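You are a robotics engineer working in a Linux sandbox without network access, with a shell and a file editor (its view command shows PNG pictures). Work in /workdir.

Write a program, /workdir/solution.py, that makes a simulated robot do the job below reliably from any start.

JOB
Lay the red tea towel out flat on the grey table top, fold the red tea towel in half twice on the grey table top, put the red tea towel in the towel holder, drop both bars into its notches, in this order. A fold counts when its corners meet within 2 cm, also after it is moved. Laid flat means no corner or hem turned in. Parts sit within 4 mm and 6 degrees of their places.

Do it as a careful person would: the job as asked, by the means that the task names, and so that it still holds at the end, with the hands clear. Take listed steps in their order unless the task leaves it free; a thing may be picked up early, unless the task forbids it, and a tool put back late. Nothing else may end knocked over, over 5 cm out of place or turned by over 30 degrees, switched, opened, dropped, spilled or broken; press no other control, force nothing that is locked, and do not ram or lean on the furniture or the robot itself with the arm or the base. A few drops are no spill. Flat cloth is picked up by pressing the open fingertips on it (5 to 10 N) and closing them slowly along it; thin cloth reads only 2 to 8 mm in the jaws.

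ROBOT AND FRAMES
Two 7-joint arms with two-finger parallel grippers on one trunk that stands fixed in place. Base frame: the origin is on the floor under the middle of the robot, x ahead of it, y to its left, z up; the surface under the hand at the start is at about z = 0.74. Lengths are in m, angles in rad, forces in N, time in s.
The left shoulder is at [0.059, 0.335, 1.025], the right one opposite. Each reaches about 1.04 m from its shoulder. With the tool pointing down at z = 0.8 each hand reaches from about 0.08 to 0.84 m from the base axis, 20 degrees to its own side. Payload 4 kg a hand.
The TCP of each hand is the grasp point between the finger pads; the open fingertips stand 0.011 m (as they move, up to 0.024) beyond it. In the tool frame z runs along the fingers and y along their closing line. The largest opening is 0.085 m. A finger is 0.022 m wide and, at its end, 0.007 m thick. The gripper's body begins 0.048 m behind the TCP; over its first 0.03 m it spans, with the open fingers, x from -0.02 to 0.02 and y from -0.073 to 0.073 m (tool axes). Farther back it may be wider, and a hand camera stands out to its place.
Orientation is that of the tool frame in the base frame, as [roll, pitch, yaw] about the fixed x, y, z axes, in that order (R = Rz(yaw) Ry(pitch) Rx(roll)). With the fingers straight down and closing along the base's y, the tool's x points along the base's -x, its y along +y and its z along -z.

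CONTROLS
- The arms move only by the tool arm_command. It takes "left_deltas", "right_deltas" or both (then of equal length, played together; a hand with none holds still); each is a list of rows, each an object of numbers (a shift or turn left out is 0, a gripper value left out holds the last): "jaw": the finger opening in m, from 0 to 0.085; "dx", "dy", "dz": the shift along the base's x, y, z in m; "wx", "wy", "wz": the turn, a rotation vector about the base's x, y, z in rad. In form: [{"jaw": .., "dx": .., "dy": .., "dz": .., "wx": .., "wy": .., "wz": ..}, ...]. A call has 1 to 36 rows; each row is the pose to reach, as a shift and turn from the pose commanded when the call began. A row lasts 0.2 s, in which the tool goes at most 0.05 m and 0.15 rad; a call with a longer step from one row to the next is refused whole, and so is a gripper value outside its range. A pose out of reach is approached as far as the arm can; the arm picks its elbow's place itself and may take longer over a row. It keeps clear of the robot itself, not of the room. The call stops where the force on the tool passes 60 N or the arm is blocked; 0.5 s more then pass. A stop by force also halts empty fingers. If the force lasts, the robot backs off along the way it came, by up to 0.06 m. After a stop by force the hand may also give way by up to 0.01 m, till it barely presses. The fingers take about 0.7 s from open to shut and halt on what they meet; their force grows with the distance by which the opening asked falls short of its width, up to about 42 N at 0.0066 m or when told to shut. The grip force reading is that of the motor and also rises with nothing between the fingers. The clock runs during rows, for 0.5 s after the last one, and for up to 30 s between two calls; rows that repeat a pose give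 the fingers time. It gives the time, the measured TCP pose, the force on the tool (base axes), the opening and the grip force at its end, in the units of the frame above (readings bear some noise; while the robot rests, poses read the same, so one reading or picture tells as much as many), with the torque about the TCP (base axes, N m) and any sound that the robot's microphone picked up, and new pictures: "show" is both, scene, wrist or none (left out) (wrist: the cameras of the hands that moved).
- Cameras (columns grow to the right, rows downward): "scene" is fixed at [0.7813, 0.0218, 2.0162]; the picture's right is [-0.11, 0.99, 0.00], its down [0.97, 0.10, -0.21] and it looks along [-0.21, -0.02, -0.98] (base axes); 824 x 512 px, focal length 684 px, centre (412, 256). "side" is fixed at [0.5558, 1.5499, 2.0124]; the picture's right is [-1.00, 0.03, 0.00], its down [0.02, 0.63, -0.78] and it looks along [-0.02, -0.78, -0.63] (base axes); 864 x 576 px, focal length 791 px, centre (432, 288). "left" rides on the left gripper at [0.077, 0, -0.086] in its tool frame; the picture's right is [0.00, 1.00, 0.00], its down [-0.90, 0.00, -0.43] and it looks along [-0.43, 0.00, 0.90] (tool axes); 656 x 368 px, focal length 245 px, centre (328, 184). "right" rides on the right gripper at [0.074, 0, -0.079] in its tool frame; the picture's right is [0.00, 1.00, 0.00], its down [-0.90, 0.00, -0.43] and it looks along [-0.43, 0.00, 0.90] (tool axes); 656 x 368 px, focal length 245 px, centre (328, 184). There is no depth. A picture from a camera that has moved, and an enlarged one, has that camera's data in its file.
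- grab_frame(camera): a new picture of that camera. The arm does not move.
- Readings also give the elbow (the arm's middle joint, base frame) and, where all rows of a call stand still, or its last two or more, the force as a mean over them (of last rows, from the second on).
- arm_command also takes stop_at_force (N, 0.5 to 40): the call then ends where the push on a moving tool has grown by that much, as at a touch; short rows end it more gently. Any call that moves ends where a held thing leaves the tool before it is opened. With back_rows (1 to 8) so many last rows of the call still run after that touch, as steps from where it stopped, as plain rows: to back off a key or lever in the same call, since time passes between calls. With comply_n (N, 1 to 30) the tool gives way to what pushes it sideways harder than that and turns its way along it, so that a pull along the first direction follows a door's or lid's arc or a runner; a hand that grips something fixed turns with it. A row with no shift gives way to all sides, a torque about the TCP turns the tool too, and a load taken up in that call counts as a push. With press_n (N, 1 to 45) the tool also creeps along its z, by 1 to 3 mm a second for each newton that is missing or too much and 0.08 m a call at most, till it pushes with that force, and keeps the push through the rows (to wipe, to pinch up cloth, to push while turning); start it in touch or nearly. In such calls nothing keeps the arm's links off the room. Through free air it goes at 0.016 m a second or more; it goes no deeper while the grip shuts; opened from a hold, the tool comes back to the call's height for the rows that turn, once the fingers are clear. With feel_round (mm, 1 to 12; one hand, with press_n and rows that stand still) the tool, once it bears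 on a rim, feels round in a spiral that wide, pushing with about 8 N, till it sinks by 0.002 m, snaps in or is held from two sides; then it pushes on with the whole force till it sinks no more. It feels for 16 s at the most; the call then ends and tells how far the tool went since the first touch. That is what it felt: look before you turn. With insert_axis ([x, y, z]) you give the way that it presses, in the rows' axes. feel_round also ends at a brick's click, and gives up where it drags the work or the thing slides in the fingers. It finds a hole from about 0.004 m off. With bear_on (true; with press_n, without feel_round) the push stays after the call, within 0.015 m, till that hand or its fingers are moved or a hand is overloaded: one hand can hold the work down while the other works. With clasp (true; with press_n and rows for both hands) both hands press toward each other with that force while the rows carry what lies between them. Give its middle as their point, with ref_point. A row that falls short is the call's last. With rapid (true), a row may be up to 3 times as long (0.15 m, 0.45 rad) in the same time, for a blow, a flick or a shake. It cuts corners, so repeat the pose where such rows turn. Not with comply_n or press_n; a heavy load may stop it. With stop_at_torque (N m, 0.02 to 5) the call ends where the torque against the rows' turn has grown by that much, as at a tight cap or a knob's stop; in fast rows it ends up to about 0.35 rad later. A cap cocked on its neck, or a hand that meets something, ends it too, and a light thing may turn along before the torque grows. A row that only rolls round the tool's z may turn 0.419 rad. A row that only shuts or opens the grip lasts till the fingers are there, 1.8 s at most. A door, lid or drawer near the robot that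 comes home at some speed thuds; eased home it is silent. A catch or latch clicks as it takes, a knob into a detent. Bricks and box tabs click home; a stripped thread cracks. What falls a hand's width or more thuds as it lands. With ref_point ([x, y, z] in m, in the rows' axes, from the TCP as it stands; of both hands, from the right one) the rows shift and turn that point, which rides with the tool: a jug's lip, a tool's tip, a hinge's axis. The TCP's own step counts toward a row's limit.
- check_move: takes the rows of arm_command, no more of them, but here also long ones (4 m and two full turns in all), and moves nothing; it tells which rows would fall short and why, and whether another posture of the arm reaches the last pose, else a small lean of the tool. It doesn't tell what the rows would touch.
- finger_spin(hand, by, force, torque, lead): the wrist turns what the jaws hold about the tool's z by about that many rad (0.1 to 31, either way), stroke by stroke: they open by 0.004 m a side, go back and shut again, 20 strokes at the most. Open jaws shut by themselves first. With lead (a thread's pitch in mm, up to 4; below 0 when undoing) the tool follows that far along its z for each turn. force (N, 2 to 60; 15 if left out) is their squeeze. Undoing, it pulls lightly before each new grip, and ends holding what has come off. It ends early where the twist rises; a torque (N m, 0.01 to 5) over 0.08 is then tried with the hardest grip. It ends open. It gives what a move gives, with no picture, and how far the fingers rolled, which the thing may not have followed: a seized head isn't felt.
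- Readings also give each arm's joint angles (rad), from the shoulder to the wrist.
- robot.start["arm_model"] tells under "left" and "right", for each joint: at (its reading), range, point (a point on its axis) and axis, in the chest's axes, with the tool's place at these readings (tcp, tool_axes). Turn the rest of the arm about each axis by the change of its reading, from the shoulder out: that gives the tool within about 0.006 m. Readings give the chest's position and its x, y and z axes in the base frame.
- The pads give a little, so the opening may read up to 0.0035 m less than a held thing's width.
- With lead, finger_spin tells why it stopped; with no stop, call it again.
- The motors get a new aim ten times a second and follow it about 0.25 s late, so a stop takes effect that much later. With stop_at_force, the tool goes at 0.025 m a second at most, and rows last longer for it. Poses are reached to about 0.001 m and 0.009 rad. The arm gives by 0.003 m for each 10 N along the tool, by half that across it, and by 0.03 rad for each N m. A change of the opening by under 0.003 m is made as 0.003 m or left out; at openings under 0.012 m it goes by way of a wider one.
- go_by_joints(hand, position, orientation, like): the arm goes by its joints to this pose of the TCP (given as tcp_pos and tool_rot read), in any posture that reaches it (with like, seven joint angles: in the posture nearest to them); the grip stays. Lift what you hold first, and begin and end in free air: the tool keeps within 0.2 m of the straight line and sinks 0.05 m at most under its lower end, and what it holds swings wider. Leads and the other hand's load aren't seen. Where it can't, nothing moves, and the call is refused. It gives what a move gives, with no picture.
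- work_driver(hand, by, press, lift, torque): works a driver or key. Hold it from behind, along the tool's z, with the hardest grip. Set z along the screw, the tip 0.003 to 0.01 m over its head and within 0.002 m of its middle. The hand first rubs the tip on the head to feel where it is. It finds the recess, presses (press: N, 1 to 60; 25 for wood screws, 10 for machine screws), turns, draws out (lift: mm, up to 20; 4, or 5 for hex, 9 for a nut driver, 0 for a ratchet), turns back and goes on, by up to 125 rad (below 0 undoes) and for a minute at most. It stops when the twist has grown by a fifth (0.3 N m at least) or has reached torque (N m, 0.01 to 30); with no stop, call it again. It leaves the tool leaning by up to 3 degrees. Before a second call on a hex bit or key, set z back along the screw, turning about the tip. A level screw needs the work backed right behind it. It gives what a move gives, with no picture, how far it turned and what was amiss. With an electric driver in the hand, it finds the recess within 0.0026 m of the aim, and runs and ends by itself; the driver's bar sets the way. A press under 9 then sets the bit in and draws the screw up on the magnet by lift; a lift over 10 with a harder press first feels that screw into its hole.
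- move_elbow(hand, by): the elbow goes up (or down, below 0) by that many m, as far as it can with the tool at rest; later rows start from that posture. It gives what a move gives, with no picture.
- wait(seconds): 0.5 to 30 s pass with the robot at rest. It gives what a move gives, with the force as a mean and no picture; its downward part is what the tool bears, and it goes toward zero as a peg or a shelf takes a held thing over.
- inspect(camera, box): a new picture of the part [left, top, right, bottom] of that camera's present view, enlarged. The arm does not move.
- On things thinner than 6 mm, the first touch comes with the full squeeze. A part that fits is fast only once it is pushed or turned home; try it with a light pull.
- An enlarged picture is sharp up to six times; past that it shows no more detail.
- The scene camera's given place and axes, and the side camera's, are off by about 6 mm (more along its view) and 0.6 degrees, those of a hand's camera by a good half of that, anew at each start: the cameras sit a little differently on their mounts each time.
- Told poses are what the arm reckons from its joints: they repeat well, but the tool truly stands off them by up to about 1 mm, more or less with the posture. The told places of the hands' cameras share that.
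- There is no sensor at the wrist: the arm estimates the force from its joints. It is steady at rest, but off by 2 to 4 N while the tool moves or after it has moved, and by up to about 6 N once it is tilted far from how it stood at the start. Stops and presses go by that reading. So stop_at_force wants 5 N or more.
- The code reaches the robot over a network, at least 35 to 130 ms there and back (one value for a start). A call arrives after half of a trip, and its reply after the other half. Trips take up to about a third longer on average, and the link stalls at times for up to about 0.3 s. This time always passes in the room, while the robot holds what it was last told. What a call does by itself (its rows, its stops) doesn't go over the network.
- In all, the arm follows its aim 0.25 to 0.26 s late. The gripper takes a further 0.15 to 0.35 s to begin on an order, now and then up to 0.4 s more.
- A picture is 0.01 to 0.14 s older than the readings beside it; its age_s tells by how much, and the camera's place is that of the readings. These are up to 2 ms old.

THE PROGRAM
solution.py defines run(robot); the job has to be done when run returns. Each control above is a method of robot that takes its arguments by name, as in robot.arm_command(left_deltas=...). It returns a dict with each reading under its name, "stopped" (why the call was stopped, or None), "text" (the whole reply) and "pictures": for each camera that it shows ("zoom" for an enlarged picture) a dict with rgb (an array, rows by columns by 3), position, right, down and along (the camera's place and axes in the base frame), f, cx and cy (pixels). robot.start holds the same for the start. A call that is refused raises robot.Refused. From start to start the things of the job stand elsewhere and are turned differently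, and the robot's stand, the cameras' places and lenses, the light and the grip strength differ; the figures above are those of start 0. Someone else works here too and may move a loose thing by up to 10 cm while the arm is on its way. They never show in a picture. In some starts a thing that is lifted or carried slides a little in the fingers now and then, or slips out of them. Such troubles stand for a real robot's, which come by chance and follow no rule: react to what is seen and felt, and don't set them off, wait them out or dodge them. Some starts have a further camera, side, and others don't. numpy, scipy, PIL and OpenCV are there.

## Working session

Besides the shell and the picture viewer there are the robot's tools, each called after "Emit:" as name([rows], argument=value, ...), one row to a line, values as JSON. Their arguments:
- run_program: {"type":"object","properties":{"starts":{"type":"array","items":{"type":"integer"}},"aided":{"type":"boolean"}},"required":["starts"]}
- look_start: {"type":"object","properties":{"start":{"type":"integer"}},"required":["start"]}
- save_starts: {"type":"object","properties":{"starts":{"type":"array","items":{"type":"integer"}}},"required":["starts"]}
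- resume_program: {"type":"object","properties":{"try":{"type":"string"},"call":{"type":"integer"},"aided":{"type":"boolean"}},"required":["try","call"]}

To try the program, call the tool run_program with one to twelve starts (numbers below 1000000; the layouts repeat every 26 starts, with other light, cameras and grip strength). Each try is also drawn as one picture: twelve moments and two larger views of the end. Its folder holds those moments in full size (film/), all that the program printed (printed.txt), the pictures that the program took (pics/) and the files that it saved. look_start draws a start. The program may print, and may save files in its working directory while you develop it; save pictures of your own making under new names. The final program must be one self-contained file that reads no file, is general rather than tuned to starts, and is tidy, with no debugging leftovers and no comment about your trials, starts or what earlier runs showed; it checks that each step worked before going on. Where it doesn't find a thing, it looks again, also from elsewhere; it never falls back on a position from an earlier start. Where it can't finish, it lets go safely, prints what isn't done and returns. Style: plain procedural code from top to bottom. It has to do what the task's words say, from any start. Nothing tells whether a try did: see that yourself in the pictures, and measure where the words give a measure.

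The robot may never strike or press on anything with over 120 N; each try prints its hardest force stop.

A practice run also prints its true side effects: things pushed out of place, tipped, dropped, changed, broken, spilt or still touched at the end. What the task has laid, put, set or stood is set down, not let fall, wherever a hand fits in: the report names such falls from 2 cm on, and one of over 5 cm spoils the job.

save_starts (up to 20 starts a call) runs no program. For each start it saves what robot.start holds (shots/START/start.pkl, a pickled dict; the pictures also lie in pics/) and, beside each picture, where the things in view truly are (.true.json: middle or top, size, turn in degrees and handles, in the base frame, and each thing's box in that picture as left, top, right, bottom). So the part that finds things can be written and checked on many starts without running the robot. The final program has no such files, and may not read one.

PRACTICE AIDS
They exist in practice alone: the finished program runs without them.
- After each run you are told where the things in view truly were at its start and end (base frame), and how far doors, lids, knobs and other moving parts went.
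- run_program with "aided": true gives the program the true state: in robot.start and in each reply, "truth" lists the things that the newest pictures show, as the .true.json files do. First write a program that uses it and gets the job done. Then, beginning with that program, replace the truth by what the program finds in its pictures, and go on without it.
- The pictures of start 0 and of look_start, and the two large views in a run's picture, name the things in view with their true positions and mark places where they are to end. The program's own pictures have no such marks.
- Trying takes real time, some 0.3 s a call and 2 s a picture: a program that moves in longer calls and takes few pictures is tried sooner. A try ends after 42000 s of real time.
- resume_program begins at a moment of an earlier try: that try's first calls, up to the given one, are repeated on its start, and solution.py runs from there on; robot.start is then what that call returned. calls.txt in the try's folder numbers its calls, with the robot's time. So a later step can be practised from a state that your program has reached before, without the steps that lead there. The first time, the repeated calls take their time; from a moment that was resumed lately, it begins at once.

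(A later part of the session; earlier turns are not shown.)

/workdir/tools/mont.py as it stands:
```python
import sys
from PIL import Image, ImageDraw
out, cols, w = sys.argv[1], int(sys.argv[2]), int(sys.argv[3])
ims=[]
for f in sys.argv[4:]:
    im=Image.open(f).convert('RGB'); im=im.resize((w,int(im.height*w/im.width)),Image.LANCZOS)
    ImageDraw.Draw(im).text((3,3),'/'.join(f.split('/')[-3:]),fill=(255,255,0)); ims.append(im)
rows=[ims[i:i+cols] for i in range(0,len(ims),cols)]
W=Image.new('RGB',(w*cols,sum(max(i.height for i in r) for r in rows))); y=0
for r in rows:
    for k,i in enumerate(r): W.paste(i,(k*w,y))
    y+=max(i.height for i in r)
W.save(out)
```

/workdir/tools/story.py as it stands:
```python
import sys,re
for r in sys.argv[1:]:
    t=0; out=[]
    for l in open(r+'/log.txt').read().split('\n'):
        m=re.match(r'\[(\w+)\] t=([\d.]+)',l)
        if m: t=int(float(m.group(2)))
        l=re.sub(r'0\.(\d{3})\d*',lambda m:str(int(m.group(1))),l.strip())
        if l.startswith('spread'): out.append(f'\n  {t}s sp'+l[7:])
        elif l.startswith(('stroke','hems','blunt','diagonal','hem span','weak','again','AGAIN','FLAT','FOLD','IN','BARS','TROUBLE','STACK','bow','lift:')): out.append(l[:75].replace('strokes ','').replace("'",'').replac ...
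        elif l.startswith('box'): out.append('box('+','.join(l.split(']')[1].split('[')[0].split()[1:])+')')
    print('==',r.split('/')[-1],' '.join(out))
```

```bash
cd /workdir; cat find.py; ls keep083; ls keep083/083_start9 | head -100 | tr '\n' ' '
```

```text
# ---------------------------------------------------------------- finding the table, the holder and the bars

def ramp(values, zero, one):
    return np.clip((values - zero) / (one - zero), 0.0, 1.0)


def looks_like(rgb, shown):
    """How much each place looks like the table, the holder's pale wood and a bar's dark wood, from 0 to 1."""
    red, yellow, light = tints(rgb, shown)
    return {"table": ramp(np.hypot(red, yellow), 0.13, 0.07) * ramp(np.abs(light), 0.7, 0.45),
            "holder": ramp(yellow, 0.08, 0.42) * ramp(red, 0.8, 0.6),
            "bar": ramp(red, 0.07, 0.19) * ramp(red, 0.95, 0.75) * ramp(light, -0.05, -0.3) * ramp(yellow - 0.3 * red, -0.04, 0.0)
            * ramp(yellow - 0.5 * red + 0.4 * np.minimum(light + 0.45, 0.0), 0.25, 0.15)}


def table_edge(pics, low, high, axis, sign):
    """Where between low and high the grey top begins (sign 1) or ends (sign -1) along x (axis 0) or y (axis 1); None if not seen."""
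    cell, steps, seen = 0.002, 0.0, 0.0
    for pic in pics:
        rgb, shown = from_above(pic, low, high, 0.0, cell)
        if shown.sum() > 500:
            rgb = cv2.blur(rgb, (7, 1) if axis == 0 else (1, 7))
            grey, plain = looks_like(rgb, shown)["table"] > 0.3, tints(rgb, shown)[0] < 0.4
            tone, grey, plain, shown = (np.moveaxis(a, axis, 0)[::-sign] for a in (np.log(rgb + 6.0), grey, plain, shown))
            shown = ndimage.binary_erosion(shown[:-4] & shown[4:], np.ones((1, 9)))
            change = np.minimum(np.linalg.norm(tone[4:] - tone[:-4], axis=2), 0.15)
            steps, seen = steps + (change * (shown & grey[:-4] & plain[4:])).sum(1), seen + shown.sum(1)
    rows = np.arange(low[axis], high[axis], cell)[::-sign][2:-2]
    step = steps / np.maximum(seen, 100) * np.ones(len(rows))
    sharp = np.flatnonzero(step > max(0.05, 0.7 * step.max()))
    return float(np.mean(rows[sharp[sharp < sharp[0] + 5]])) if len(sharp) else None


def best_match(pic, kind, low, high, height, shape, ring, angles):
    """Candidates (score, x, y, angle), the best first, for a filled rectangle of that kind with a clear ring round it."""
    cell = 0.004
    if "table" in S:
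        low, high = np.maximum(low, [S["table"]["near"] - 0.03, S["wall"] - 0.01]), np.minimum(high, [S["table"]["far"] + 0.01, S["table"]["left"] + 0.02])
    rgb, shown = from_above(pic, low, high, height, cell)
    likeness = looks_like(cv2.GaussianBlur(rgb, (0, 0), 0.5), shown)[kind].astype(np.float32)
    field = np.where(shown, likeness - 0.5, 0.0).astype(np.float32)
    reach = np.arange(-(k := int(norm(shape) / 2 / cell) + 8), k + 1) * cell
    x, y = np.meshgrid(reach, reach, indexing="ij")
    scores = []
    for angle in angles:
        out = np.maximum(np.abs(x * math.cos(angle) + y * math.sin(angle)) - shape[0] / 2, np.abs(y * math.cos(angle) - x * math.sin(angle)) - shape[1] / 2)
        inside, outside = (out < 0) & (out > -0.012), (out > 0.004) & (out < 0.004 + ring)
        scores.append(cv2.filter2D(field, -1, (inside / inside.sum() - outside / outside.sum()).astype(np.float32), borderType=cv2.BORDER_CONSTANT))
    score, turned = np.max(scores, 0), np.argmax(scores, 0)
    peaks = np.argwhere((score == ndimage.maximum_filter(score, 7)) & (score > 0.3))
    return sorted(((score[i, j], low[0] + i * cell, low[1] + j * cell, angles[turned[i, j]]) for i, j in peaks), reverse=True)


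def placed(pose, points):
    """Points given in a thing's own axes, in the base frame."""
    return pose[:2] + np.outer(points[:, 0], along(pose[2])) + np.outer(points[:, 1], across(along(pose[2])))


def edge_points(pose, model, heights):
    """Where the model's points lie, at these heights over its foot: their places and their z."""
    return placed(pose, model[:, :2] * [math.cos(pose[4]), 1.0]), TOP + heights + pose[3] + math.sin(pose[4]) * model[:, 0]


def find_edges(pic, kind, pose, model, reach):
    """Seeks the thing's edge within reach of each point of its model; gives the eye, the points' heights, the rays and which were found."""
    eye, steps = np.array(pic["position"]), np.arange(-reach - 0.003, reach + 0.0031, 0.00025)
    normals = placed(np.r_[0.0, 0.0, pose[2]], model[:, 4:])
    heights = np.where(np.sum((eye[:2] - placed(pose, model)) * normals, 1) < 0, model[:, 2], model[:, 3])
    points, z = edge_points(pose, model, heights)
    xy = points[:, None] + steps[:, None] * normals[:, None]
    colours, free = sample(pic, np.dstack([xy, np.broadcast_to(z[:, None], xy.shape[:2])]))
    rgb, shown = from_above(pic, pose[:2] - 0.3, pose[:2] + 0.3, 0.0, 0.004)
    like = looks_like(np.vstack([colours.reshape(-1, 3), rgb[shown]]), np.r_[np.zeros(free.size, bool), np.ones(shown.sum(), bool)])
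    like = like[kind][:free.size].reshape(free.shape)
    tones = colours if kind == "bar" else 2 * (colours[..., :1] - colours[..., 2:])
    slope = np.linalg.norm(ndimage.gaussian_filter1d(tones, 3, axis=1, order=1, mode="nearest"), axis=2)
    edge = slope[:, 12:-12] * ramp(like[:, 6:-18] - like[:, 18:-6], 0.1, 0.7)
    edge *= free[:, :-24] & free[:, 24:]
    return eye, heights, (points + steps[12:-12][edge.argmax(1)][:, None] * normals - eye[:2]) / (eye[2] - z)[:, None], edge.max(1) > 1.0


def fit_edges(pics, kind, start, model):
    """Refines a pose (x, y, angle, height of the foot, slope) by edge points (u, v, top, bottom, outward u, outward v).

    Gives the share of the points that fit, and the pose. One picture has to show all four sides, and the thing is then taken to
    lie level. An edge seen too far out counts less, as it may belong to something that lies behind."""
    model, pose = np.array(model, float), start

    def misfit(p, sights):
        normals, errors = placed(np.r_[0.0, 0.0, p[2]], model[:, 4:]), []
        for eye, heights, rays, good in sights:
            xy, z = edge_points(p, model, heights)
            errors += list(np.sum((eye[:2] + rays * (eye[2] - z)[:, None] - xy) * normals, 1)[good])
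        return np.r_[p[4] * (len(pics) == 1), 0.002 * (p - start), np.minimum(errors, 0.5 * np.array(errors))]

    for reach in (0.021,) * len(pics) + (0.006, 0.003):
        sights = [find_edges(pic, kind, pose, model, reach) for pic in pics]
        found = np.array([[np.sum(good & (model[:, 4:] @ side > 0.5)) > 2 for side in ((1, 0), (-1, 0), (0, 1), (0, -1))] for *_, good in sights])
        if not (found[:, 2:].all() and found[:, :2].any()) or found.sum() < 4:
            return 0.0, None
        fit = optimize.least_squares(misfit, pose, loss="soft_l1" if reach > 0.01 else "cauchy", f_scale=0.0006, args=(sights,))
        pose = fit.x
    share = np.sum(np.abs(fit.fun[6:]) < 0.001) / (len(pics) * len(model))
    S["fit"] = S.get("fit", ())[-1:] + (round(float(share), 2),)
    return share, pose if share > 0.3 and abs(pose[4]) < 0.4 else None


def rough_holder(pic, low, high):
    """The holder's pose (x, y, angle of its short sides, 0, 0), or None."""
    found = best_match(pic, "holder", low, high, RIM, HOLDER, 0.016, np.radians(np.arange(-45, 46, 3)))
    return np.r_[found[0][1:], 0.0, 0.0] if found else None


def exact_holder(pic, pose):
    clear = [v for v in np.linspace(-0.156, 0.156, 53) if abs(abs(v) - NOTCH_AT - 0.003) > 0.032]
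    model = [(s * HOLDER[0] / 2, v, RIM, 0.0, s, 0) for s in (-1, 1) for v in clear]
    model += [(u, s * HOLDER[1] / 2, RIM, 0.0, 0, s) for s in (-1, 1) for u in np.linspace(-0.11, 0.11, 25)]
    return fit_edges([pic], "holder", pose, model)[1]


def rough_bars(pic, low, high):
    """The poses (x, y, angle, height of the foot, 0) of the bars that the picture shows, the plainest first."""
    found, bars, eye = [], [], np.array(pic["position"])
    for foot in (0.0, 0.02, SEAT, 0.055):
        matches = best_match(pic, "bar", low, high, foot + CAP / 2, (BAR, SHAFT), 0.008, np.radians(np.arange(-88, 91, 2)))
        found += [(*match, foot, 0.0) for match in matches]

    def differ(a, b):
        sight = [(p[:2] - eye[:2]) * (eye[2] - TOP) / (eye[2] - TOP - p[3]) for p in (a, b)]
        return abs((sight[0] - sight[1]) @ across(along(b[2]))) > 0.02 or abs(wrap(a[2] - b[2], math.pi)) > 0.4

    for score, *pose in sorted(found, reverse=True):
        if score > 0.42 and all(differ(np.array(pose), bar) for bar in bars):
            bars.append(np.array(pose))
    return bars[:2]


def exact_bar(pics, pose):
    """The pose of a bar that lies upright or on its side, whichever fits better; None if neither does."""
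    fits = []
    for wide, tall in ((SHAFT, SHAFT_DEPTH), (SHAFT_DEPTH, SHAFT)):
        model = [(u, s * wide / 2, (CAP + tall) / 2, (CAP - tall) / 2, 0, s) for s in (-1, 1) for u in np.linspace(-0.105, 0.105, 12)]
        model += [(s * (BAR / 2 - 0.001), v, CAP - 0.001, 0.001, s, 0) for s in (-1, 1) for v in np.linspace(-0.007, 0.007, 10)]
        fits.append(fit_edges(pics, "bar", pose, model))
    return max(fits, key=lambda fit: fit[0])[1]
083_start0
083_start10
083_start12
083_start14
083_start16
083_start19
083_start28
083_start30
083_start37
083_start39
083_start7
083_start9
calib.pkl calls.txt film film.png joints.pkl log.txt pics printed.txt solution.py v01_survey.jpg v01_survey.pkl v02_closer.jpg v02_closer.pkl v03_strip.jpg v03_strip.pkl v04_closel.jpg v04_closel.pkl v05_twist.jpg v05_twist.pkl v06_peak.jpg v06_peak.pkl v07_closer.jpg v07_closer.pkl v08_survey.jpg v08_survey.pkl v09_survey.jpg v09_survey.pkl v10_closel.jpg v10_closel.pkl v11_closer.jpg v11_closer.pkl v12_survey.jpg v12_survey.pkl v13_closel.jpg v13_closel.pkl v14_closer.jpg v14_closer.pkl v15_survey.jpg v15_survey.pkl v16_closel.jpg v16_closel.pkl v17_closer.jpg v17_closer.pkl v18_survey.jpg v18_survey.pkl v19_closel.jpg v19_closel.pkl v20_closer.jpg v20_closer.pkl v21_survey.jpg v21_survey.pkl v22_closel.jpg v22_closel.pkl v23_closer.jpg v23_closer.pkl v24_survey.jpg v24_survey.pkl v25_closel.jpg v25_closel.pkl v26_closer.jpg v26_closer.pkl v27_survey.jpg v27_survey.pkl v28_closel.jpg v28_closel.pkl v29_closer.jpg v29_closer.pkl v30_survey.jpg v30_survey.pkl v31_closel.jpg v31_closel.pkl v32_strip.jpg v32_strip.pkl v33_closer.jpg v33_closer.pkl v34_twist.jpg v34_twist.pkl v35_peak.jpg v35_peak.pkl v36_closel.jpg v36_closel.pkl v37_survey.jpg v37_survey.pkl v38_closel.jpg v38_closel.pkl v39_closer.jpg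 v39_closer.pkl v40_survey.jpg v40_survey.pkl v41_closel.jpg v41_closel.pkl v42_closer.jpg v42_closer.pkl v43_survey.jpg v43_survey.pkl v44_closel.jpg v44_closel.pkl v45_closer.jpg v45_closer.pkl v46_survey.jpg 
```

```bash
cd /workdir; python3 tools/story.py keep083/083_start{9,14,19,16,30,12,7,0,37}
```

```text
== 083_start9 
  15s sp181 D 544 H 463 
  99s sp852 
  117s sp847 box(459,314,11,25) hems [[3,2]] 
  143s sp959 box(463,355,5,6) hems [[0,2],[3,5]] 
  168s sp969 box(464,358,5,4) hems [[0,0],[3,3]] 
  194s sp967 box(465,358,5,6) hems [[4,1],[1,0]] 
  221s sp959 box(460,357,5,5) hems [[0,1],[3,4]] 
  248s sp0.96 box(464,355,7,8) hems [[0,2],[3,0]] 
  274s sp967 box(465,357,4,4) hems [[1,1],[3,4]] 
  298s sp952 D 527 H 425 
  377s sp921 box(490,321,12,18) hems [[0,6],[1,4]] lift: stopped in row 4 (left hand): the held thing left the tool; the comma weak 
  393s sp922 box(493,319,9,11) hems [[2,0],[0,3]] 
  419s sp1.0176 box(495,353,7,4) hems [[1,2],[6,0]] lift: stopped in row 4 (left hand): the held thing left the tool; the comma weak 
  435s sp1.0035 box(494,349,10,5) box(491,348,9,5) blunt [[0,1],[9,2]] FLAT bow [-3,1] [246,-245] FOLD1 box(500,180,11,5) box(497,179,11,5) FOLD2 box(255,182,15,11) STACK top short [9,7] weave 466 IN box(260,179,12,6) AGAIN: the layers of the second fold do not lie on each other TROUBLE time cap
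== 083_start14 
  11s sp190 D 579 weak H 402 
  106s sp855 
  129s sp845 box(451,320,12,28) hems [[0,10]] 
  154s sp955 box(461,354,5,11) hems [[5,10],[6,3]] 
  179s sp973 box(467,356,6,7) hems [[1,2],[1,4]] 
  203s sp965 box(463,357,5,11) hems [[0,7],[2,3]] 
  228s sp968 box(464,357,5,6) hems [[2,1],[2,2]] 
  253s sp958 box(461,356,7,11) hems [[1,12],[3,2]] 
  278s sp970 box(470,355,5,3) box(467,354,4,4) blunt [[4,1],[0,1]] box(470,355,5,3) hems [[4,2],[1,3]] 
  304s sp965 D 572 H 435 
  387s sp849 box(479,306,17,14) hems [[1,4],[2,18]] stroke right 
  403s sp861 box(486,306,11,9) hems [[10,3],[2,12]] 
  428s sp1.0261 box(495,356,11,4) hems [[0,8],[19,5]] 
  453s sp1.0323 box(497,357,11,3) box(494,356,11,4) blunt [[19,1],[0,3]] box(497,357,11,3) hems [[20,2],[0,4]] 
  483s sp1.0285 box(498,354,14,5) box(495,353,12,5) blunt [[1,16],[18,3]] box(498,354,14,5) hems [[1,8],[19,4]] stroke left 
  500s sp996 box(488,351,9,8) box(486,350,8,8) blunt [[1,16],[24,3]] box(488,351,9,8) hems [[1,8],[22,4]] 
  528s sp1.0196 box(493,356,8,4) box(490,354,6,5) blunt [[11,2],[2,4]] FLAT bow [-3,-3] [245,-244] FOLD1 box(496,179,8,7) box(494,177,8,8) TROUBLE time cap
== 083_start19 
  12s sp159 D 538 D 578 H 451 
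  145s sp882 
  164s sp877 box(485,310,17,11) hems [[5,2],[2,11]] 
  190s sp953 box(497,329,9,12) hems [[9,1],[14,5]] 
  217s sp1.0251 box(494,356,8,6) hems [[10,2],[3,10]] 
  243s sp957 box(497,328,5,14) hems [[0,1],[5,1]] 
  269s sp1.0301 box(496,356,9,6) box(494,354,9,6) blunt [[15,0],[3,3]] box(496,356,9,6) hems [[16,0],[4,8]] 
  298s sp956 box(497,328,7,14) hems [[0,1],[5,1]] lift: stopped in row 4 (left hand): the held thing left the tool; the comma weak 
  314s sp938 box(495,325,11,10) hems [[0,1],[7,3]] 
  342s sp944 box(493,329,11,19) hems [[0,0],[3,9]] 
  369s sp1.0337 D 580 D 584 D 577 H 422 
  554s sp958 box(485,336,26,19) hems [[1,10],[5,4]] TROUBLE time cap
== 083_start16 
  14s sp173 weak D 589 H 439 
  108s sp873 
  131s sp885 box(483,311,12,13) hems [[4,0],[0,3]] 
  156s sp1.0248 box(492,357,9,6) hems [[0,8],[9,5]] 
  182s sp950 box(496,328,5,26) hems [[2,1],[3,4]] 
  209s sp1.0334 box(495,358,6,3) box(493,358,5,3) blunt [[0,8],[2,1]] FLAT bow [-0,-2] [246,-246] FOLD1 box(498,179,5,7) box(495,177,4,6) FOLD2 box(246,183,8,6) STACK top short [9,-1] weave 546 IN box(255,181,0.01,5) AGAIN: the layers of the second fold do not lie on each other 
  364s sp153 weak D 571 H 430 
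  471s sp885 box(484,313,11,25) hems [[0,1],[1,2]] weak 
  486s sp881 box(493,306,14,37) hems [[0,1]] 
  513s sp899 box(491,316,13,27) hems [[8,7],[5,9]] 
  539s sp1.0222 box(493,355,0.01,4) hems [[2,8],[3,1]] TROUBLE time cap
== 083_start30 
  15s sp203 D 592 H 422 
  102s sp853 
  123s sp846 box(471,305,18,32) hems [[4,3]] 
  149s sp1.0093 box(489,353,10,5) hems [[0,2],[9,4]] 
  175s sp1.016 box(490,355,6,4) box(487,354,6,4) blunt [[12,1],[2,3]] box(490,355,6,4) hems [[13,0],[2,4]] 
  202s sp1.0203 box(492,355,7,6) box(489,354,8,7) blunt [[0,1],[0.01,1]] FLAT bow [-5,-1] [244,-244] FOLD1 box(495,179,6,5) box(493,178,6,6) FOLD2 box(244,178,19,15) STACK top short [19,-4] weave -198 AGAIN: the corners of the second fold do not meet 
  296s sp260 D 571 H 438 
  393s sp903 box(478,320,19,17) hems [[0,5],[6,1]] 
  421s sp1.0069 box(489,352,9,5) hems [[1,0],[2,9]] lift: stopped in row 4 (right hand): the held thing left the tool; the comm weak 
  436s sp962 box(484,340,9,7) hems [[0,1],[0,9]] 
  464s sp1.0175 box(494,353,10,5) hems [[3,3],[3,0]] 
  490s sp1.013 box(492,353,14,4) box(490,353,12,5) blunt [[1,0],[2,15]] box(492,353,14,4) hems [[1,0],[2,16]] stroke right 
  511s sp1.0233 box(495,354,6,4) box(495,354,4,4) blunt [[1,0],[2,3]] FLAT bow [-1,-2] [247,-246] FOLD1 box(495,180,9,6) box(495,178,7,6) TROUBLE time cap
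== 083_start12 
  14s sp233 D 591 H 456 
  107s sp918 
  130s sp911 box(486,319,10,15) hems [[1,0],[3,4]] 
  154s sp1.0272 box(494,357,6,6) hems [[2,2],[5,9]] 
  179s sp947 box(495,327,6,8) hems [[0,1],[4,3]] 
  204s sp1.0206 box(491,356,9,6) box(489,356,9,6) blunt [[1,10],[3,5]] FLAT bow [-4,-4] [244,-245] FOLD1 box(497,0.18,6,5) box(494,179,6,6) FOLD2 box(242,183,6,7) STACK top short [4,1] weave 515 AGAIN: forced 
  290s sp265 again: the left hand is empty 
  318s sp138 D 437 D 423 again: the towel does not open 
  424s sp302 again: stopped in row 13 (left hand): the held thing left the tool; the com 
  452s sp167 D 591 H 452 
  535s sp0.99 box(488,350,11,11) hems [[21,9],[1,1]] TROUBLE time cap
== 083_start7 
  15s sp208 D 574 weak H 421 
  106s sp913 
  132s sp901 box(481,321,13,31) hems [[1,0.01],[1,3]] lift: stopped in row 4 (right hand): the held thing left the tool; the comm weak 
  146s sp918 box(486,327,20,15) hems [[0,7],[0,2]] 
  175s sp1.027 box(496,355,6,4) hems [[0,4],[11,4]] 
  201s sp1.0252 box(494,356,7,4) box(492,354,6,5) blunt [[5,3],[1,2]] FLAT bow [-4,-3] [246,-246] FOLD1 box(497,179,7,6) box(494,177,7,7) FOLD2 box(247,0.18,3,3) STACK top short [3,2] weave 584 AGAIN: forced 
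  291s sp264 weak D 506 weak D 449 weak D 588 H 419 
  503s sp859 box(477,305,22,21) hems [[3,1]] 
  534s sp934 box(490,326,11,24) hems [[2,0],[4,11]] lift: stopped in row 4 (right hand): the held thing left the tool; the comm weak 
  549s sp891 box(485,313,8,11) hems [[0,10],[2,11]] lift: stopped in row 4 (right hand): the held thing left the tool; the comm weak TROUBLE time cap
== 083_start0 
  13s sp204 D 587 H 446 
  96s sp953 
  118s sp963 box(480,338,23,15) hems [[5,8],[1,10]] 
  146s sp1.0255 box(492,358,7,4) hems [[1,8],[4,3]] 
  174s sp1.0296 box(492,358,7,6) box(491,358,6,6) blunt [[0,0],[2,5]] FLAT bow [-2,-4] [245,-245] FOLD1 box(496,179,8,7) box(494,177,8,7) FOLD2 box(246,179,3,5) STACK top short [2,-3] weave 625 IN box(245,177,2,3) STACK top short [1,-1] weave 610 AGAIN: forced 
  316s sp135 D 534 D 592 H 435 
  454s sp969 box(473,348,9,13) hems [[0,4],[6,3]] 
  483s sp1.0152 box(489,354,6,7) hems [[5,7],[3,4]] 
  512s sp1.0308 box(495,356,5,3) box(494,356,4,4) blunt [[3,1],[5,1]] FLAT bow [-3,-2] [247,-247] FOLD1 box(496,178,14,0.01) box(494,177,14,10) AGAIN: the layers of the first fold do not lie on each other 
  553s sp513 TROUBLE time cap
== 083_start37 
  17s sp207 weak D 591 H 436 
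  111s sp935 
  134s sp948 box(481,327,19,21) hems [[3,5]] 
  158s sp1.0349 box(498,358,11,4) hems [[3,1],[16,3]] 
  184s sp1.0395 box(0.5,357,5,4) box(497,356,5,4) blunt [[7,1],[3,2]] FLAT bow [-3,-2] [248,-248] FOLD1 box(501,180,5,5) box(498,178,5,5) FOLD2 box(247,185,6,5) STACK top short [2,1] weave 588 AGAIN: forced 
  266s sp274 weak D 579 H 437 
  364s sp884 box(488,0.31,9,14) hems [[3,9],[1,2]] 
  390s sp1.0293 box(497,356,7,6) hems [[0,11],[8,4]] lift: stopped in row 3 (right hand): the held thing left the tool; the comm weak 
  405s sp1.0177 box(499,351,6,4) box(496,351,6,6) blunt [[0,12],[6,2]] box(499,351,6,4) hems [[0,11],[5,2]] 
  431s sp920 box(500,314,6,12) hems [[2,1],[1,6]] 
  455s sp1.0326 box(498,356,8,5) box(495,357,6,5) blunt [[0,12],[10,3]] FLAT bow [-3,-3] [247,-247] FOLD1 box(502,177,12,6) box(499,176,12,6) FOLD2 box(256,179,11,11) STACK top short [0.01,-5] weave 499 AGAIN: the corners of the second fold do not meet 
  546s sp271 TROUBLE time cap
```

```bash
cd /workdir; ls keep083/083_start14/*survey.jpg | head -12 | tr '\n' ' '; python3 tools/mont.py /tmp/m.png 4 480 keep083/083_start9/v{08,12,15,18}_survey.jpg $(ls keep083/083_start14/*survey.jpg | sed -n '3,6p'); grep -A1 '^\[survey' keep083/083_start9/log.txt | grep -v '^\[survey\|^--' | cut -c1-200 | head -10
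```

```text
keep083/083_start14/v01_survey.jpg keep083/083_start14/v09_survey.jpg keep083/083_start14/v10_survey.jpg keep083/083_start14/v13_survey.jpg keep083/083_start14/v16_survey.jpg keep083/083_start14/v19_survey.jpg keep083/083_start14/v22_survey.jpg keep083/083_start14/v25_survey.jpg keep083/083_start14/v28_survey.jpg keep083/083_start14/v32_survey.jpg keep083/083_start14/v39_survey.jpg keep083/083_start14/v40_survey.jpg        [[0.535, -0.102, 0.742], [0.479, -0.191, 0.741], [0.603, -0.205, 0.793], [0.741, -0.143, 0.741]] 0.18 0.807 
       [[0.472, 0.053, 0.744], [0.737, 0.094, 0.76], [0.749, -0.37, 0.774], [0.439, -0.372, 0.741]] 0.81 0.774 
       [[0.472, 0.053, 0.744], [0.737, 0.094, 0.76], [0.749, -0.37, 0.774], [0.439, -0.372, 0.741]] 0.81 0.774 
       [[0.75, 0.07, 0.763], [0.433, 0.073, 0.753], [0.423, -0.372, 0.741], [0.769, -0.367, 0.755]] 0.92 0.763 
       [[0.427, 0.065, 0.741], [0.779, 0.064, 0.741], [0.775, -0.369, 0.746], [0.423, -0.372, 0.741]] 0.93 0.756 
       [[0.76, 0.07, 0.764], [0.429, 0.077, 0.753], [0.418, -0.363, 0.747], [0.766, -0.367, 0.754]] 0.93 0.764 
       [[0.433, 0.058, 0.741], [0.785, 0.065, 0.741], [0.785, -0.369, 0.75], [0.438, -0.378, 0.741]] 0.92 0.756 
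       [[0.779, 0.078, 0.758], [0.442, 0.082, 0.752], [0.421, -0.358, 0.747], [0.768, -0.364, 0.754]] 0.93 0.758 
       [[0.421, 0.063, 0.741], [0.776, 0.06, 0.741], [0.767, -0.369, 0.747], [0.416, -0.369, 0.741]] 0.93 0.754 
       [[0.763, 0.068, 0.758], [0.427, 0.072, 0.751], [0.42, -0.363, 0.748], [0.758, -0.358, 0.757]] 0.9 0.758 
```

View /tmp/m.png

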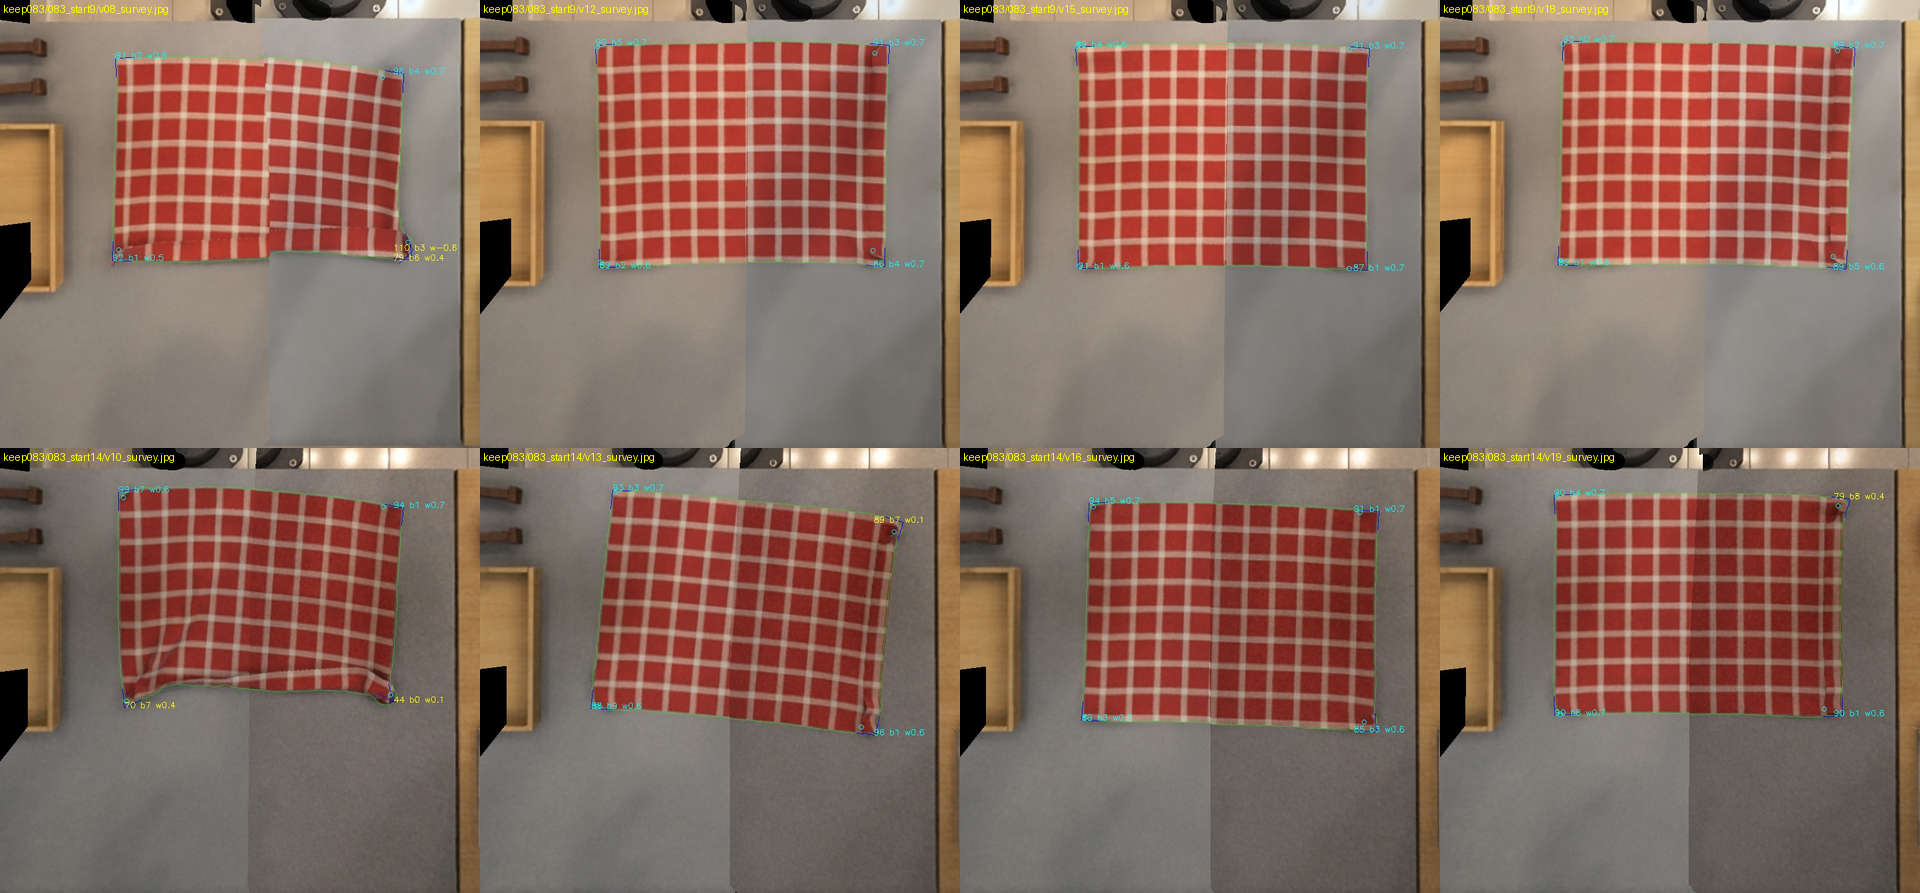

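```bash
cd /workdir; for s in 0 7 9 10 12 14 16 28 30 37 39; do echo "== $s"; grep -E '^(SIDES|STACK|AGAIN|FLAT|IN|BARS)' keep083/083_start$s/log.txt | sed -E 's/\[\[.*//' | cut -c1-190; done
```

```text
== 0
FLAT
SIDES first fold [0.491, 0.179] len l/r [0.01, 0.001] br behind/ahead [-0.0, -0.001] [0.021, 0.002, 0.498, 0.485, 0.5, 0.483] 
SIDES second fold [0.245, 0.179] len l/r [0.0, 0.006] br behind/ahead [-0.001, 0.001] [0.012, 0.003, 0.015, 0.005, 0.013, 0.004] 
STACK top short [0.002, -0.003] weave 0.6255
IN
SIDES second fold [0.245, 0.179] len l/r [0.001, 0.004] br behind/ahead [0.002, -0.003] [0.011, 0.002, 0.014, 0.003, 0.013, 0.004] 
STACK top short [0.001, -0.001] weave 0.6103
AGAIN: forced
FLAT
SIDES first fold [0.494, 0.178] len l/r [0.006, -0.0] br behind/ahead [0.003, 0.002] [0.006, 0.003, 0.497, 0.492, 0.497, 0.492] 
AGAIN: the layers of the first fold do not lie on each other
== 7
FLAT
SIDES first fold [0.493, 0.177] len l/r [0.006, -0.001] br behind/ahead [0.002, 0.001] [0.012, 0.002, 0.496, 0.494, 0.497, 0.493] 
SIDES second fold [0.246, 0.177] len l/r [0.001, 0.005] br behind/ahead [0.007, 0.004] [0.017, 0.004, 0.019, 0.002, 0.018, 0.005] 
STACK top short [0.003, 0.002] weave 0.5843
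AGAIN: forced
== 9
FLAT
SIDES first fold [0.492, 0.174] len l/r [0.011, 0.002] br behind/ahead [0.002, -0.002] [0.014, 0.006, 0.496, 0.485, 0.499, 0.482] 
SIDES second fold [0.246, 0.174] len l/r [-0.01, 0.015] br behind/ahead [0.005, 0.01] [0.014, 0.035, 0.023, 0.057, 0.045, 0.033] 
STACK top short [0.009, 0.007] weave 0.4666
IN
SIDES second fold [0.246, 0.174] len l/r [0.008, 0.023] br behind/ahead [-0.002, -0.0] [0.013, 0.035, 0.019, 0.04, 0.027, 0.02] 
AGAIN: the layers of the second fold do not lie on each other
== 10
FLAT
SIDES first fold [0.494, 0.179] len l/r [0.008, 0.0] br behind/ahead [-0.002, 0.002] [0.014, 0.003, 0.495, 0.489, 0.496, 0.488] 
SIDES second fold [0.247, 0.179] len l/r [-0.007, 0.006] br behind/ahead [0.006, 0.004] [0.007, 0.006, 0.009, 0.018, 0.013, 0.015] 
STACK top short [0.004, -0.003] weave 0.608
IN
SIDES second fold [0.247, 0.179] len l/r [-0.001, 0.004] br behind/ahead [0.005, -0.001] [0.006, 0.004, 0.008, 0.016, 0.012, 0.013] 
STACK top short [0.004, -0.003] weave 0.6389
BARS
== 12
FLAT
SIDES first fold [0.49, 0.178] len l/r [0.013, 0.001] br behind/ahead [-0.001, 0.001] [0.002, 0.006, 0.492, 0.497, 0.498, 0.491] 
SIDES second fold [0.245, 0.178] len l/r [-0.01, 0.008] br behind/ahead [0.002, 0.006] [0.003, 0.008, 0.011, 0.02, 0.019, 0.013] 
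STACK top short [0.004, 0.001] weave 0.5157
AGAIN: forced
== 14
FLAT
SIDES first fold [0.49, 0.177] len l/r [0.007, 0.001] br behind/ahead [-0.001, 0.003] [0.027, 0.023, 0.481, 0.483, 0.497, 0.467] 
== 16
FLAT
SIDES first fold [0.493, 0.179] len l/r [0.008, -0.0] br behind/ahead [0.002, 0.001] [0.013, 0.015, 0.49, 0.497, 0.498, 0.489] 
SIDES second fold [0.246, 0.179] len l/r [-0.011, 0.01] br behind/ahead [0.003, 0.005] [0.024, 0.007, 0.025, 0.017, 0.018, 0.016] 
STACK top short [0.009, -0.001] weave 0.5468
IN
SIDES second fold [0.246, 0.179] len l/r [-0.001, 0.016] br behind/ahead [0.007, -0.002] [0.027, 0.006, 0.02, 0.018, 0.016, 0.015] 
AGAIN: the layers of the second fold do not lie on each other
== 28
FLAT
SIDES first fold [0.49, 0.177] len l/r [0.009, -0.0] br behind/ahead [0.0, 0.002] [0.012, 0.008, 0.494, 0.494, 0.499, 0.489] 
SIDES second fold [0.245, 0.177] len l/r [-0.003, 0.008] br behind/ahead [0.008, 0.006] [0.007, 0.004, 0.009, 0.018, 0.011, 0.016] 
STACK top short [0.005, 0.007] weave 0.5658
IN
SIDES second fold [0.245, 0.177] len l/r [0.002, 0.004] br behind/ahead [0.009, 0.0] [0.007, 0.003, 0.007, 0.017, 0.01, 0.014] 
STACK top short [0.005, 0.007] weave 0.6048
BARS
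== 30
FLAT
SIDES first fold [0.489, 0.177] len l/r [0.01, 0.002] br behind/ahead [0.001, 0.002] [0.009, 0.004, 0.496, 0.492, 0.5, 0.488] 
SIDES second fold [0.245, 0.177] len l/r [-0.031, 0.023] br behind/ahead [-0.003, 0.008] [0.007, 0.031, 0.02, 0.049, 0.043, 0.025] 
STACK top short [0.019, -0.004] weave -0.1987
AGAIN: the corners of the second fold do not meet
FLAT
SIDES first fold [0.495, 0.177] len l/r [0.003, -0.002] br behind/ahead [0.001, 0.003] [0.017, 0.02, 0.494, 0.485, 0.488, 0.491] 
== 37
FLAT
SIDES first fold [0.497, 0.178] len l/r [0.008, -0.001] br behind/ahead [-0.0, 0.001] [0.006, 0.004, 0.494, 0.492, 0.496, 0.49] 
SIDES second fold [0.248, 0.178] len l/r [-0.003, 0.005] br behind/ahead [0.011, 0.005] [0.004, 0.006, 0.01, 0.019, 0.016, 0.014] 
STACK top short [0.002, 0.001] weave 0.5884
AGAIN: forced
FLAT
SIDES first fold [0.496, 0.179] len l/r [0.009, 0.002] br behind/ahead [-0.0, -0.001] [0.007, 0.022, 0.481, 0.493, 0.498, 0.476] 
SIDES second fold [0.248, 0.179] len l/r [-0.005, 0.007] br behind/ahead [-0.001, 0.003] [0.04, 0.016, 0.045, 0.011, 0.033, 0.006] 
STACK top short [0.01, -0.005] weave 0.4992
AGAIN: the corners of the second fold do not meet
== 39
FLAT
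SIDES first fold [0.495, 0.178] len l/r [0.007, 0.0] br behind/ahead [0.001, 0.002] [0.01, 0.013, 0.494, 0.494, 0.5, 0.488] 
SIDES second fold [0.247, 0.178] len l/r [0.001, 0.003] br behind/ahead [0.007, 0.003] [0.006, 0.011, 0.005, 0.02, 0.016, 0.01] 
STACK top short [0.001, 0.001] weave 0.5906
IN
SIDES second fold [0.247, 0.178] len l/r [-0.0, 0.002] br behind/ahead [0.006, -0.002] [0.003, 0.01, 0.004, 0.015, 0.014, 0.007] 
STACK top short [0.001, 0.001] weave 0.6288
BARS
```

```bash
cd /workdir; cat tools/names.py; cat tools/fake.py | head -120; nproc
```

```text
# undefined-name check
import ast,builtins,sys
src=''.join(open(f).read()+'\n' for f in sys.argv[1:])
t=ast.parse(src); d=set(dir(builtins))
for n in ast.walk(t):
    if isinstance(n,(ast.FunctionDef,ast.ClassDef)): d.add(n.name)
top=set(d)
for n in t.body:
    for m in ast.walk(n) if not isinstance(n,(ast.FunctionDef,ast.ClassDef)) else []:
        if isinstance(m,ast.Name) and isinstance(m.ctx,ast.Store): top.add(m.id)
        if isinstance(m,ast.alias): top.add((m.asname or m.name).split('.')[0])
used=set()
for n in t.body:
    loc=set()
    for m in ast.walk(n):
        if isinstance(m,ast.Name) and isinstance(m.ctx,ast.Store): loc.add(m.id)
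        if isinstance(m,ast.arg): loc.add(m.arg)
        if isinstance(m,ast.alias): loc.add(m.name)
        if isinstance(m,ast.ExceptHandler) and m.name: loc.add(m.name)
    for m in ast.walk(n):
        if isinstance(m,ast.Name) and isinstance(m.ctx,ast.Load):
            used.add(m.id)
            if m.id not in loc|top: print('undefined',m.id,'in',getattr(n,'name','top'))
print('unused:',sorted(top-set(dir(builtins))-used))
# kinematic dry run (least-change IK) of the fold / carry / look / bar motions for all table places
import pickle,sys
for f in ('core','find','cloth','fold','bars','main','dev','exp'): exec(open(f'/workdir/{f}.py').read())
L=[]
def log(*a): L.append(a)
def st(*a): pass
def gaps(): return ''
def trace(*a): pass
def keep(*a): pass
def jw(*a): pass
def edge_middle(box,way,reach): return box['middle']+way*reach
def dump(*a): pass
def watch(*a): pass
def close_look(aims,find):
    look({h: {**over(h, t["point"] + 0.02 * t["inward"], yaw, 0.225, 0.24), "jaw": 0.07} for h, (t, yaw) in aims.items()}); return {h:t for h,(t,y) in aims.items()}
class Fake:
    class Refused(Exception): pass
    def __init__(s,start):
        s.start=start; s.q={h:np.array(start[h+'_joint angles'],float) for h in HANDS}; s.t=0; s.stat={}; s.jaw=dict.fromkeys(HANDS,0.085); s.grip=0.004
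    def rep(s):
        d={'stopped':None,'text':'','time_s':s.t,'chest position':[0,0,1.025],'pictures':{h:{'position':np.zeros(3),'right':UP,'down':UP,'along':UP,'rgb':0} for h in HANDS}}
        for h in HANDS:
            p,ax,_=arm_at(h,s.q[h]); d.update({h+'_tcp_pos':p[-1],h+'_tool_rot':Rotation.from_matrix(ax).as_euler('xyz'),h+'_width':max(s.grip,s.jaw[h]),h+'_joint angles':s.q[h].tolist()})
        return d
    def grab_frame(s,camera): return s.rep()
    def tally(s):
        x=s.stat; x['gap']=min(x.get('gap',9),clearance(s.q)); x['wall']=min(x.get('wall',9),wall_gap('right',[s.q['right']]))
        for h in HANDS:
            lo,hi=np.transpose(S['arms'][h]['range']); room=np.minimum(s.q[h]-lo,hi-s.q[h])
            if room.min()<x.get('room',(9,))[0]: x['room']=(room.min(),h[0]+str(room.argmin()+1))
    def go_by_joints(s,hand,position,orientation,like):
        dev=norm(arm_at(hand,(s.q[hand]+like)/2)[0][-1]-position); s.stat['dev']=max(s.stat.get('dev',0),dev*(1 if holds(hand) else 0.3)); s.q[hand]=np.array(like); s.stat['n']=s.stat.get('n',0)+1; s.t+=2; s.tally(); return s.rep()
    def arm_command(s,**k):
        hs=[h for h in HANDS if h+'_deltas' in k]; base={h:arm_at(h,s.q[h]) for h in hs}; prev={h:np.zeros(6) for h in hs}; n=len(k[hs[0]+'_deltas']); assert 1<=n<=36
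        for i in range(n):
            for h in hs:
                row=k[h+'_deltas'][i]; v=np.array([row[x] for x in ('dx','dy','dz','wx','wy','wz')]); s.jaw[h]=row.get('jaw',s.jaw[h]); assert 0<=s.jaw[h]<=0.085
                assert norm(v[:3]-prev[h][:3])<=0.05 and norm(turn_vector(turn(v[3:])@turn(prev[h][3:]).T))<=0.15,(v,prev); prev[h]=v
                for _ in range(3):
                    p,ax,J=arm_at(h,s.q[h]); e=np.r_[base[h][0][-1]+v[:3]-p[-1],turn_vector(turn(v[3:])@base[h][1]@ax.T)]
                    s.q[h]=s.q[h]+J.T@np.linalg.solve(J@J.T+1e-5*np.eye(6),e)
            s.tally()
        s.t+=0.2*n+0.5
        return s.rep()
def stage(name,fn,keep=False):
    r=None
    if not keep: S['robot'].stat={}
    try: r=fn(); err=''
    except Retry as e: err='!!'+str(e)
    x=S['robot'].stat; room=x.get('room',(9,''))
    print(f" {name}:"+(f"g{x['gap']*1000:.0f}" if x.get('gap',9)<0.06 else '')+(f"w{x['wall']*1000:.0f}" if x.get('wall',9)<0.05 else '')+(f"[{room[1]} {room[0]:.2f}]" if room[0]<0.1 else '')+(f"e{x['n']}" if 'n' in x else '')+(f"d{x['dev']*1000:.0f}" if x.get('dev',0)>0.004 else '')+''.join('FLIP' for h in HANDS if abs(S['robot'].q[h][2])>1.4)+err,end='',flush=True); S['robot'].stat={}; return r
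LAY={0:(.578,.026),1:(.678,-.424),4:(.578,-.374),5:(.678,.026),6:(.778,.026),7:(.578,-.174),9:(.728,-.324),10:(.728,-.024),13:(.628,-.024),15:(.678,-.074),17:(.578,-.274),11:(.778,-.224),8:(.628,-.224),14:(.778,-.124)}
def setup(i):
    tb=LAY[i]; start=pickle.load(open(f'/workdir/shots/{i}/start.pkl','rb')); S['arms']=start['arm_model']; S['now']=start
    for h in HANDS: S.pop(h,None)
    S['robot']=Fake(start); note(S['robot'].rep())
    for h in HANDS: read_hand(h)
    set_table(tb); S['holder']=np.array([tb[0]-.06,tb[1]-.3,0,0,0]); return tb
if __name__=='__main__':
  only=sys.argv[1].split(',') if len(sys.argv)>1 else None
  for kv in sys.argv[2:]: P[kv.split('=')[0]]=float(kv.split('=')[1])
  want=lambda k: only is None or k in only
  for i in LAY:
    tb=setup(i); T=S['table']; print(tb,end='')
    stage('sv',survey_pictures); m=np.array([T['front']+SHORT/2,T['middle']])
    ends={h:dict(point=np.array([T['front']-.02,T['middle']+k*.245]),inward=unit([1,-k]),clean=False) for h,k in SIDE.items()}; fars={h:dict(point=np.array([T['front']+.335,T['middle']+k*.245]),inward=unit([-1,-k]),clean=False) for h,k in SIDE.items()}
    if want('flat'):
      _zv,_ft=zone_view,find_tips
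      zone_view=lambda *a:None; show=lambda *a,**k:None
      for holder in HANDS:
        def seq():
            global find_tips,zone_view
            move({OTHER[holder]: park(OTHER[holder], T['middle'])})
            take_tip(holder,dict(point=np.array([tb[0]-.1,T['middle']+.05*SIDE[holder]]),inward=along(1.0+i),clean=True))
            y=np.clip(0.0,T['middle']-.15,T['middle']+.15)
            globals()['free_end']=lambda *a:dict(point=np.array([T['near']+.07,y]),inward=along(0.2*SIDE[holder]),clean=True)
            take_lowest(holder); zone_view=lambda *a:None
            lay_diagonal(); k=HANDS[i%2]; hand_over(OTHER[k])
            find_tips=lambda v:[dict(point=S[k]['tip'][:2]+[-.26,-SIDE[k]*.39],inward=unit([1,SIDE[k]*.2]),clean=True,angle=1.5,weave=1)]; zone_view=lambda *a:1
            take_peak(OTHER[k]); zone_view=lambda *a:None
            span=stretch(.39,.38,LONG); draw_in(span,SHORT,T['front']+SHORT-.015,.014); let_go(); survey_pictures()
        stage('open'+holder[0],seq)
      zone_view,find_tips=_zv,_ft
      stage('cal',lambda:[look({h: over(h, m+[0,SIDE[h]*.16], side_yaw(h) + SIDE[h] * by, height, 0.2) for h in HANDS}) for by, height in ((0.0, 0.26), (math.pi / 2, 0.3), (math.pi, 0.26), (math.pi, 0.44), (math.pi / 2, 0.44))]+[survey_pictures(),look({h: over(h, m+[0,SIDE[h]*.2], side_yaw(h), 0.27, 0.2) for h in HANDS})])
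      stage('hem',lambda:lay_from_hem(ends,0.0))
      for h in HANDS:
        survey_pictures(); stage('sm'+h[0],lambda:smooth(h,ends[h],m))
      for lo,sz in (([T['front']-.01,strip_y()],(175,250)),([T['front']+.1,T['middle']-.1],(200,200))):
        survey_pictures(); stage('top',lambda:take_top(dict(mask=np.pad(np.ones(sz),2),cell=.001,low=np.array(lo)))); let_go()
      def drop(hs):
        move(pair(T['near']+.08,.39,.38,yaw=math.pi,lean=(0,0),jaw=0.0))
        for h in hs: S[h]['jaw']=0.04
        put_down()
      stage('pd',lambda:[drop(x) for x in ([],['left'],['right'])])
    if want('fold'):
      middle_end=lambda b,h:b['middle']+SIDE[h]*b['way']*.246
      stage('f1',lambda:[survey_pictures(),first_fold(dict(middle=m,way=np.array([0,1.]),length=LONG,breadth=SHORT))])
      m=np.array([T['front']+SHORT/4,strip_y()]); survey_pictures(); look({h: over(h, m+[0,SIDE[h]*.2], side_yaw(h), 0.27, 0.2) for h in HANDS})
      def see_stack(hand,middle,way,base=0.0):
        look({hand: {**over(hand, middle, math.pi + wrap(heading(way) - math.pi / 2, math.pi), 0.32, 0.2), "jaw": 0.085}}); return dict(middle=middle,way=way,length=.246,breadth=.178,view=0)
      edge_from=lambda *a:.123
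      sp=dict(middle=m,way=along(math.pi/2+P.get('skew',0)),length=.494,breadth=.178,view=0)
      corner_near=lambda v,g,u,w:g; held_depth=lambda p,d:d; P['fake']=1
      cloth_view=lambda *a:1; show=lambda *a,**k:None
      _tf=take_flap if '_tf' not in globals() else _tf
      def take_flap(*a):
        d=_tf(*a); stage('K',lambda:0,keep=True); return d
      g=stage('f2',lambda:second_fold(sp))
      if g is not None:
        b=stage('lk',lambda:[look({'right':over('right',S['holder'][:2],math.pi,.44,.22)}),see_stack('right',g,np.array([0,-1.]))])
        stage('in',lambda:[into_holder(b[1]),log('END',S['right']['tip'][:2]-S['holder'][:2],S['right']['yaw']),see_stack('right',S['holder'][:2],np.array([0,-1.]))])
        print([(np.round(l[1],3).tolist(),round(math.degrees(l[2])-180)) for l in L if l[0]=='END'][-1:],end='')
        def fb():
            look({"right": over("right", S['holder'][:2] + [0.0, 0.1], math.pi, 0.44, 0.22)}); move({"left": park("left", S["table"]["middle"])})
            pinch_ridge({'right':S['holder'][:2]},[0,1.],.05,.016); move({"right": {"tip": at(S['holder'][:2], 0.55)}}, speed=0.15); put_down()
        stage('fb',fb)
    if want('bars'):
      move({'left':park('left',T['middle'])}); S['robot'].grip=SHAFT; see_holder=lambda:(look({'right':over('right',S['holder'][:2],math.pi,.44,.22)}),(S['holder'],0))[1]
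      for side,dx,dy,a,g in ((-1,-.17,0.05,1.5,SHAFT),(1,-.24,-0.01,1.65,.021),(1,-.1,0.0,0.6,.021),(-1,0.0,-.07,0.0,SHAFT),(1,0,0,0,SHAFT)):
        def seq():
2
```

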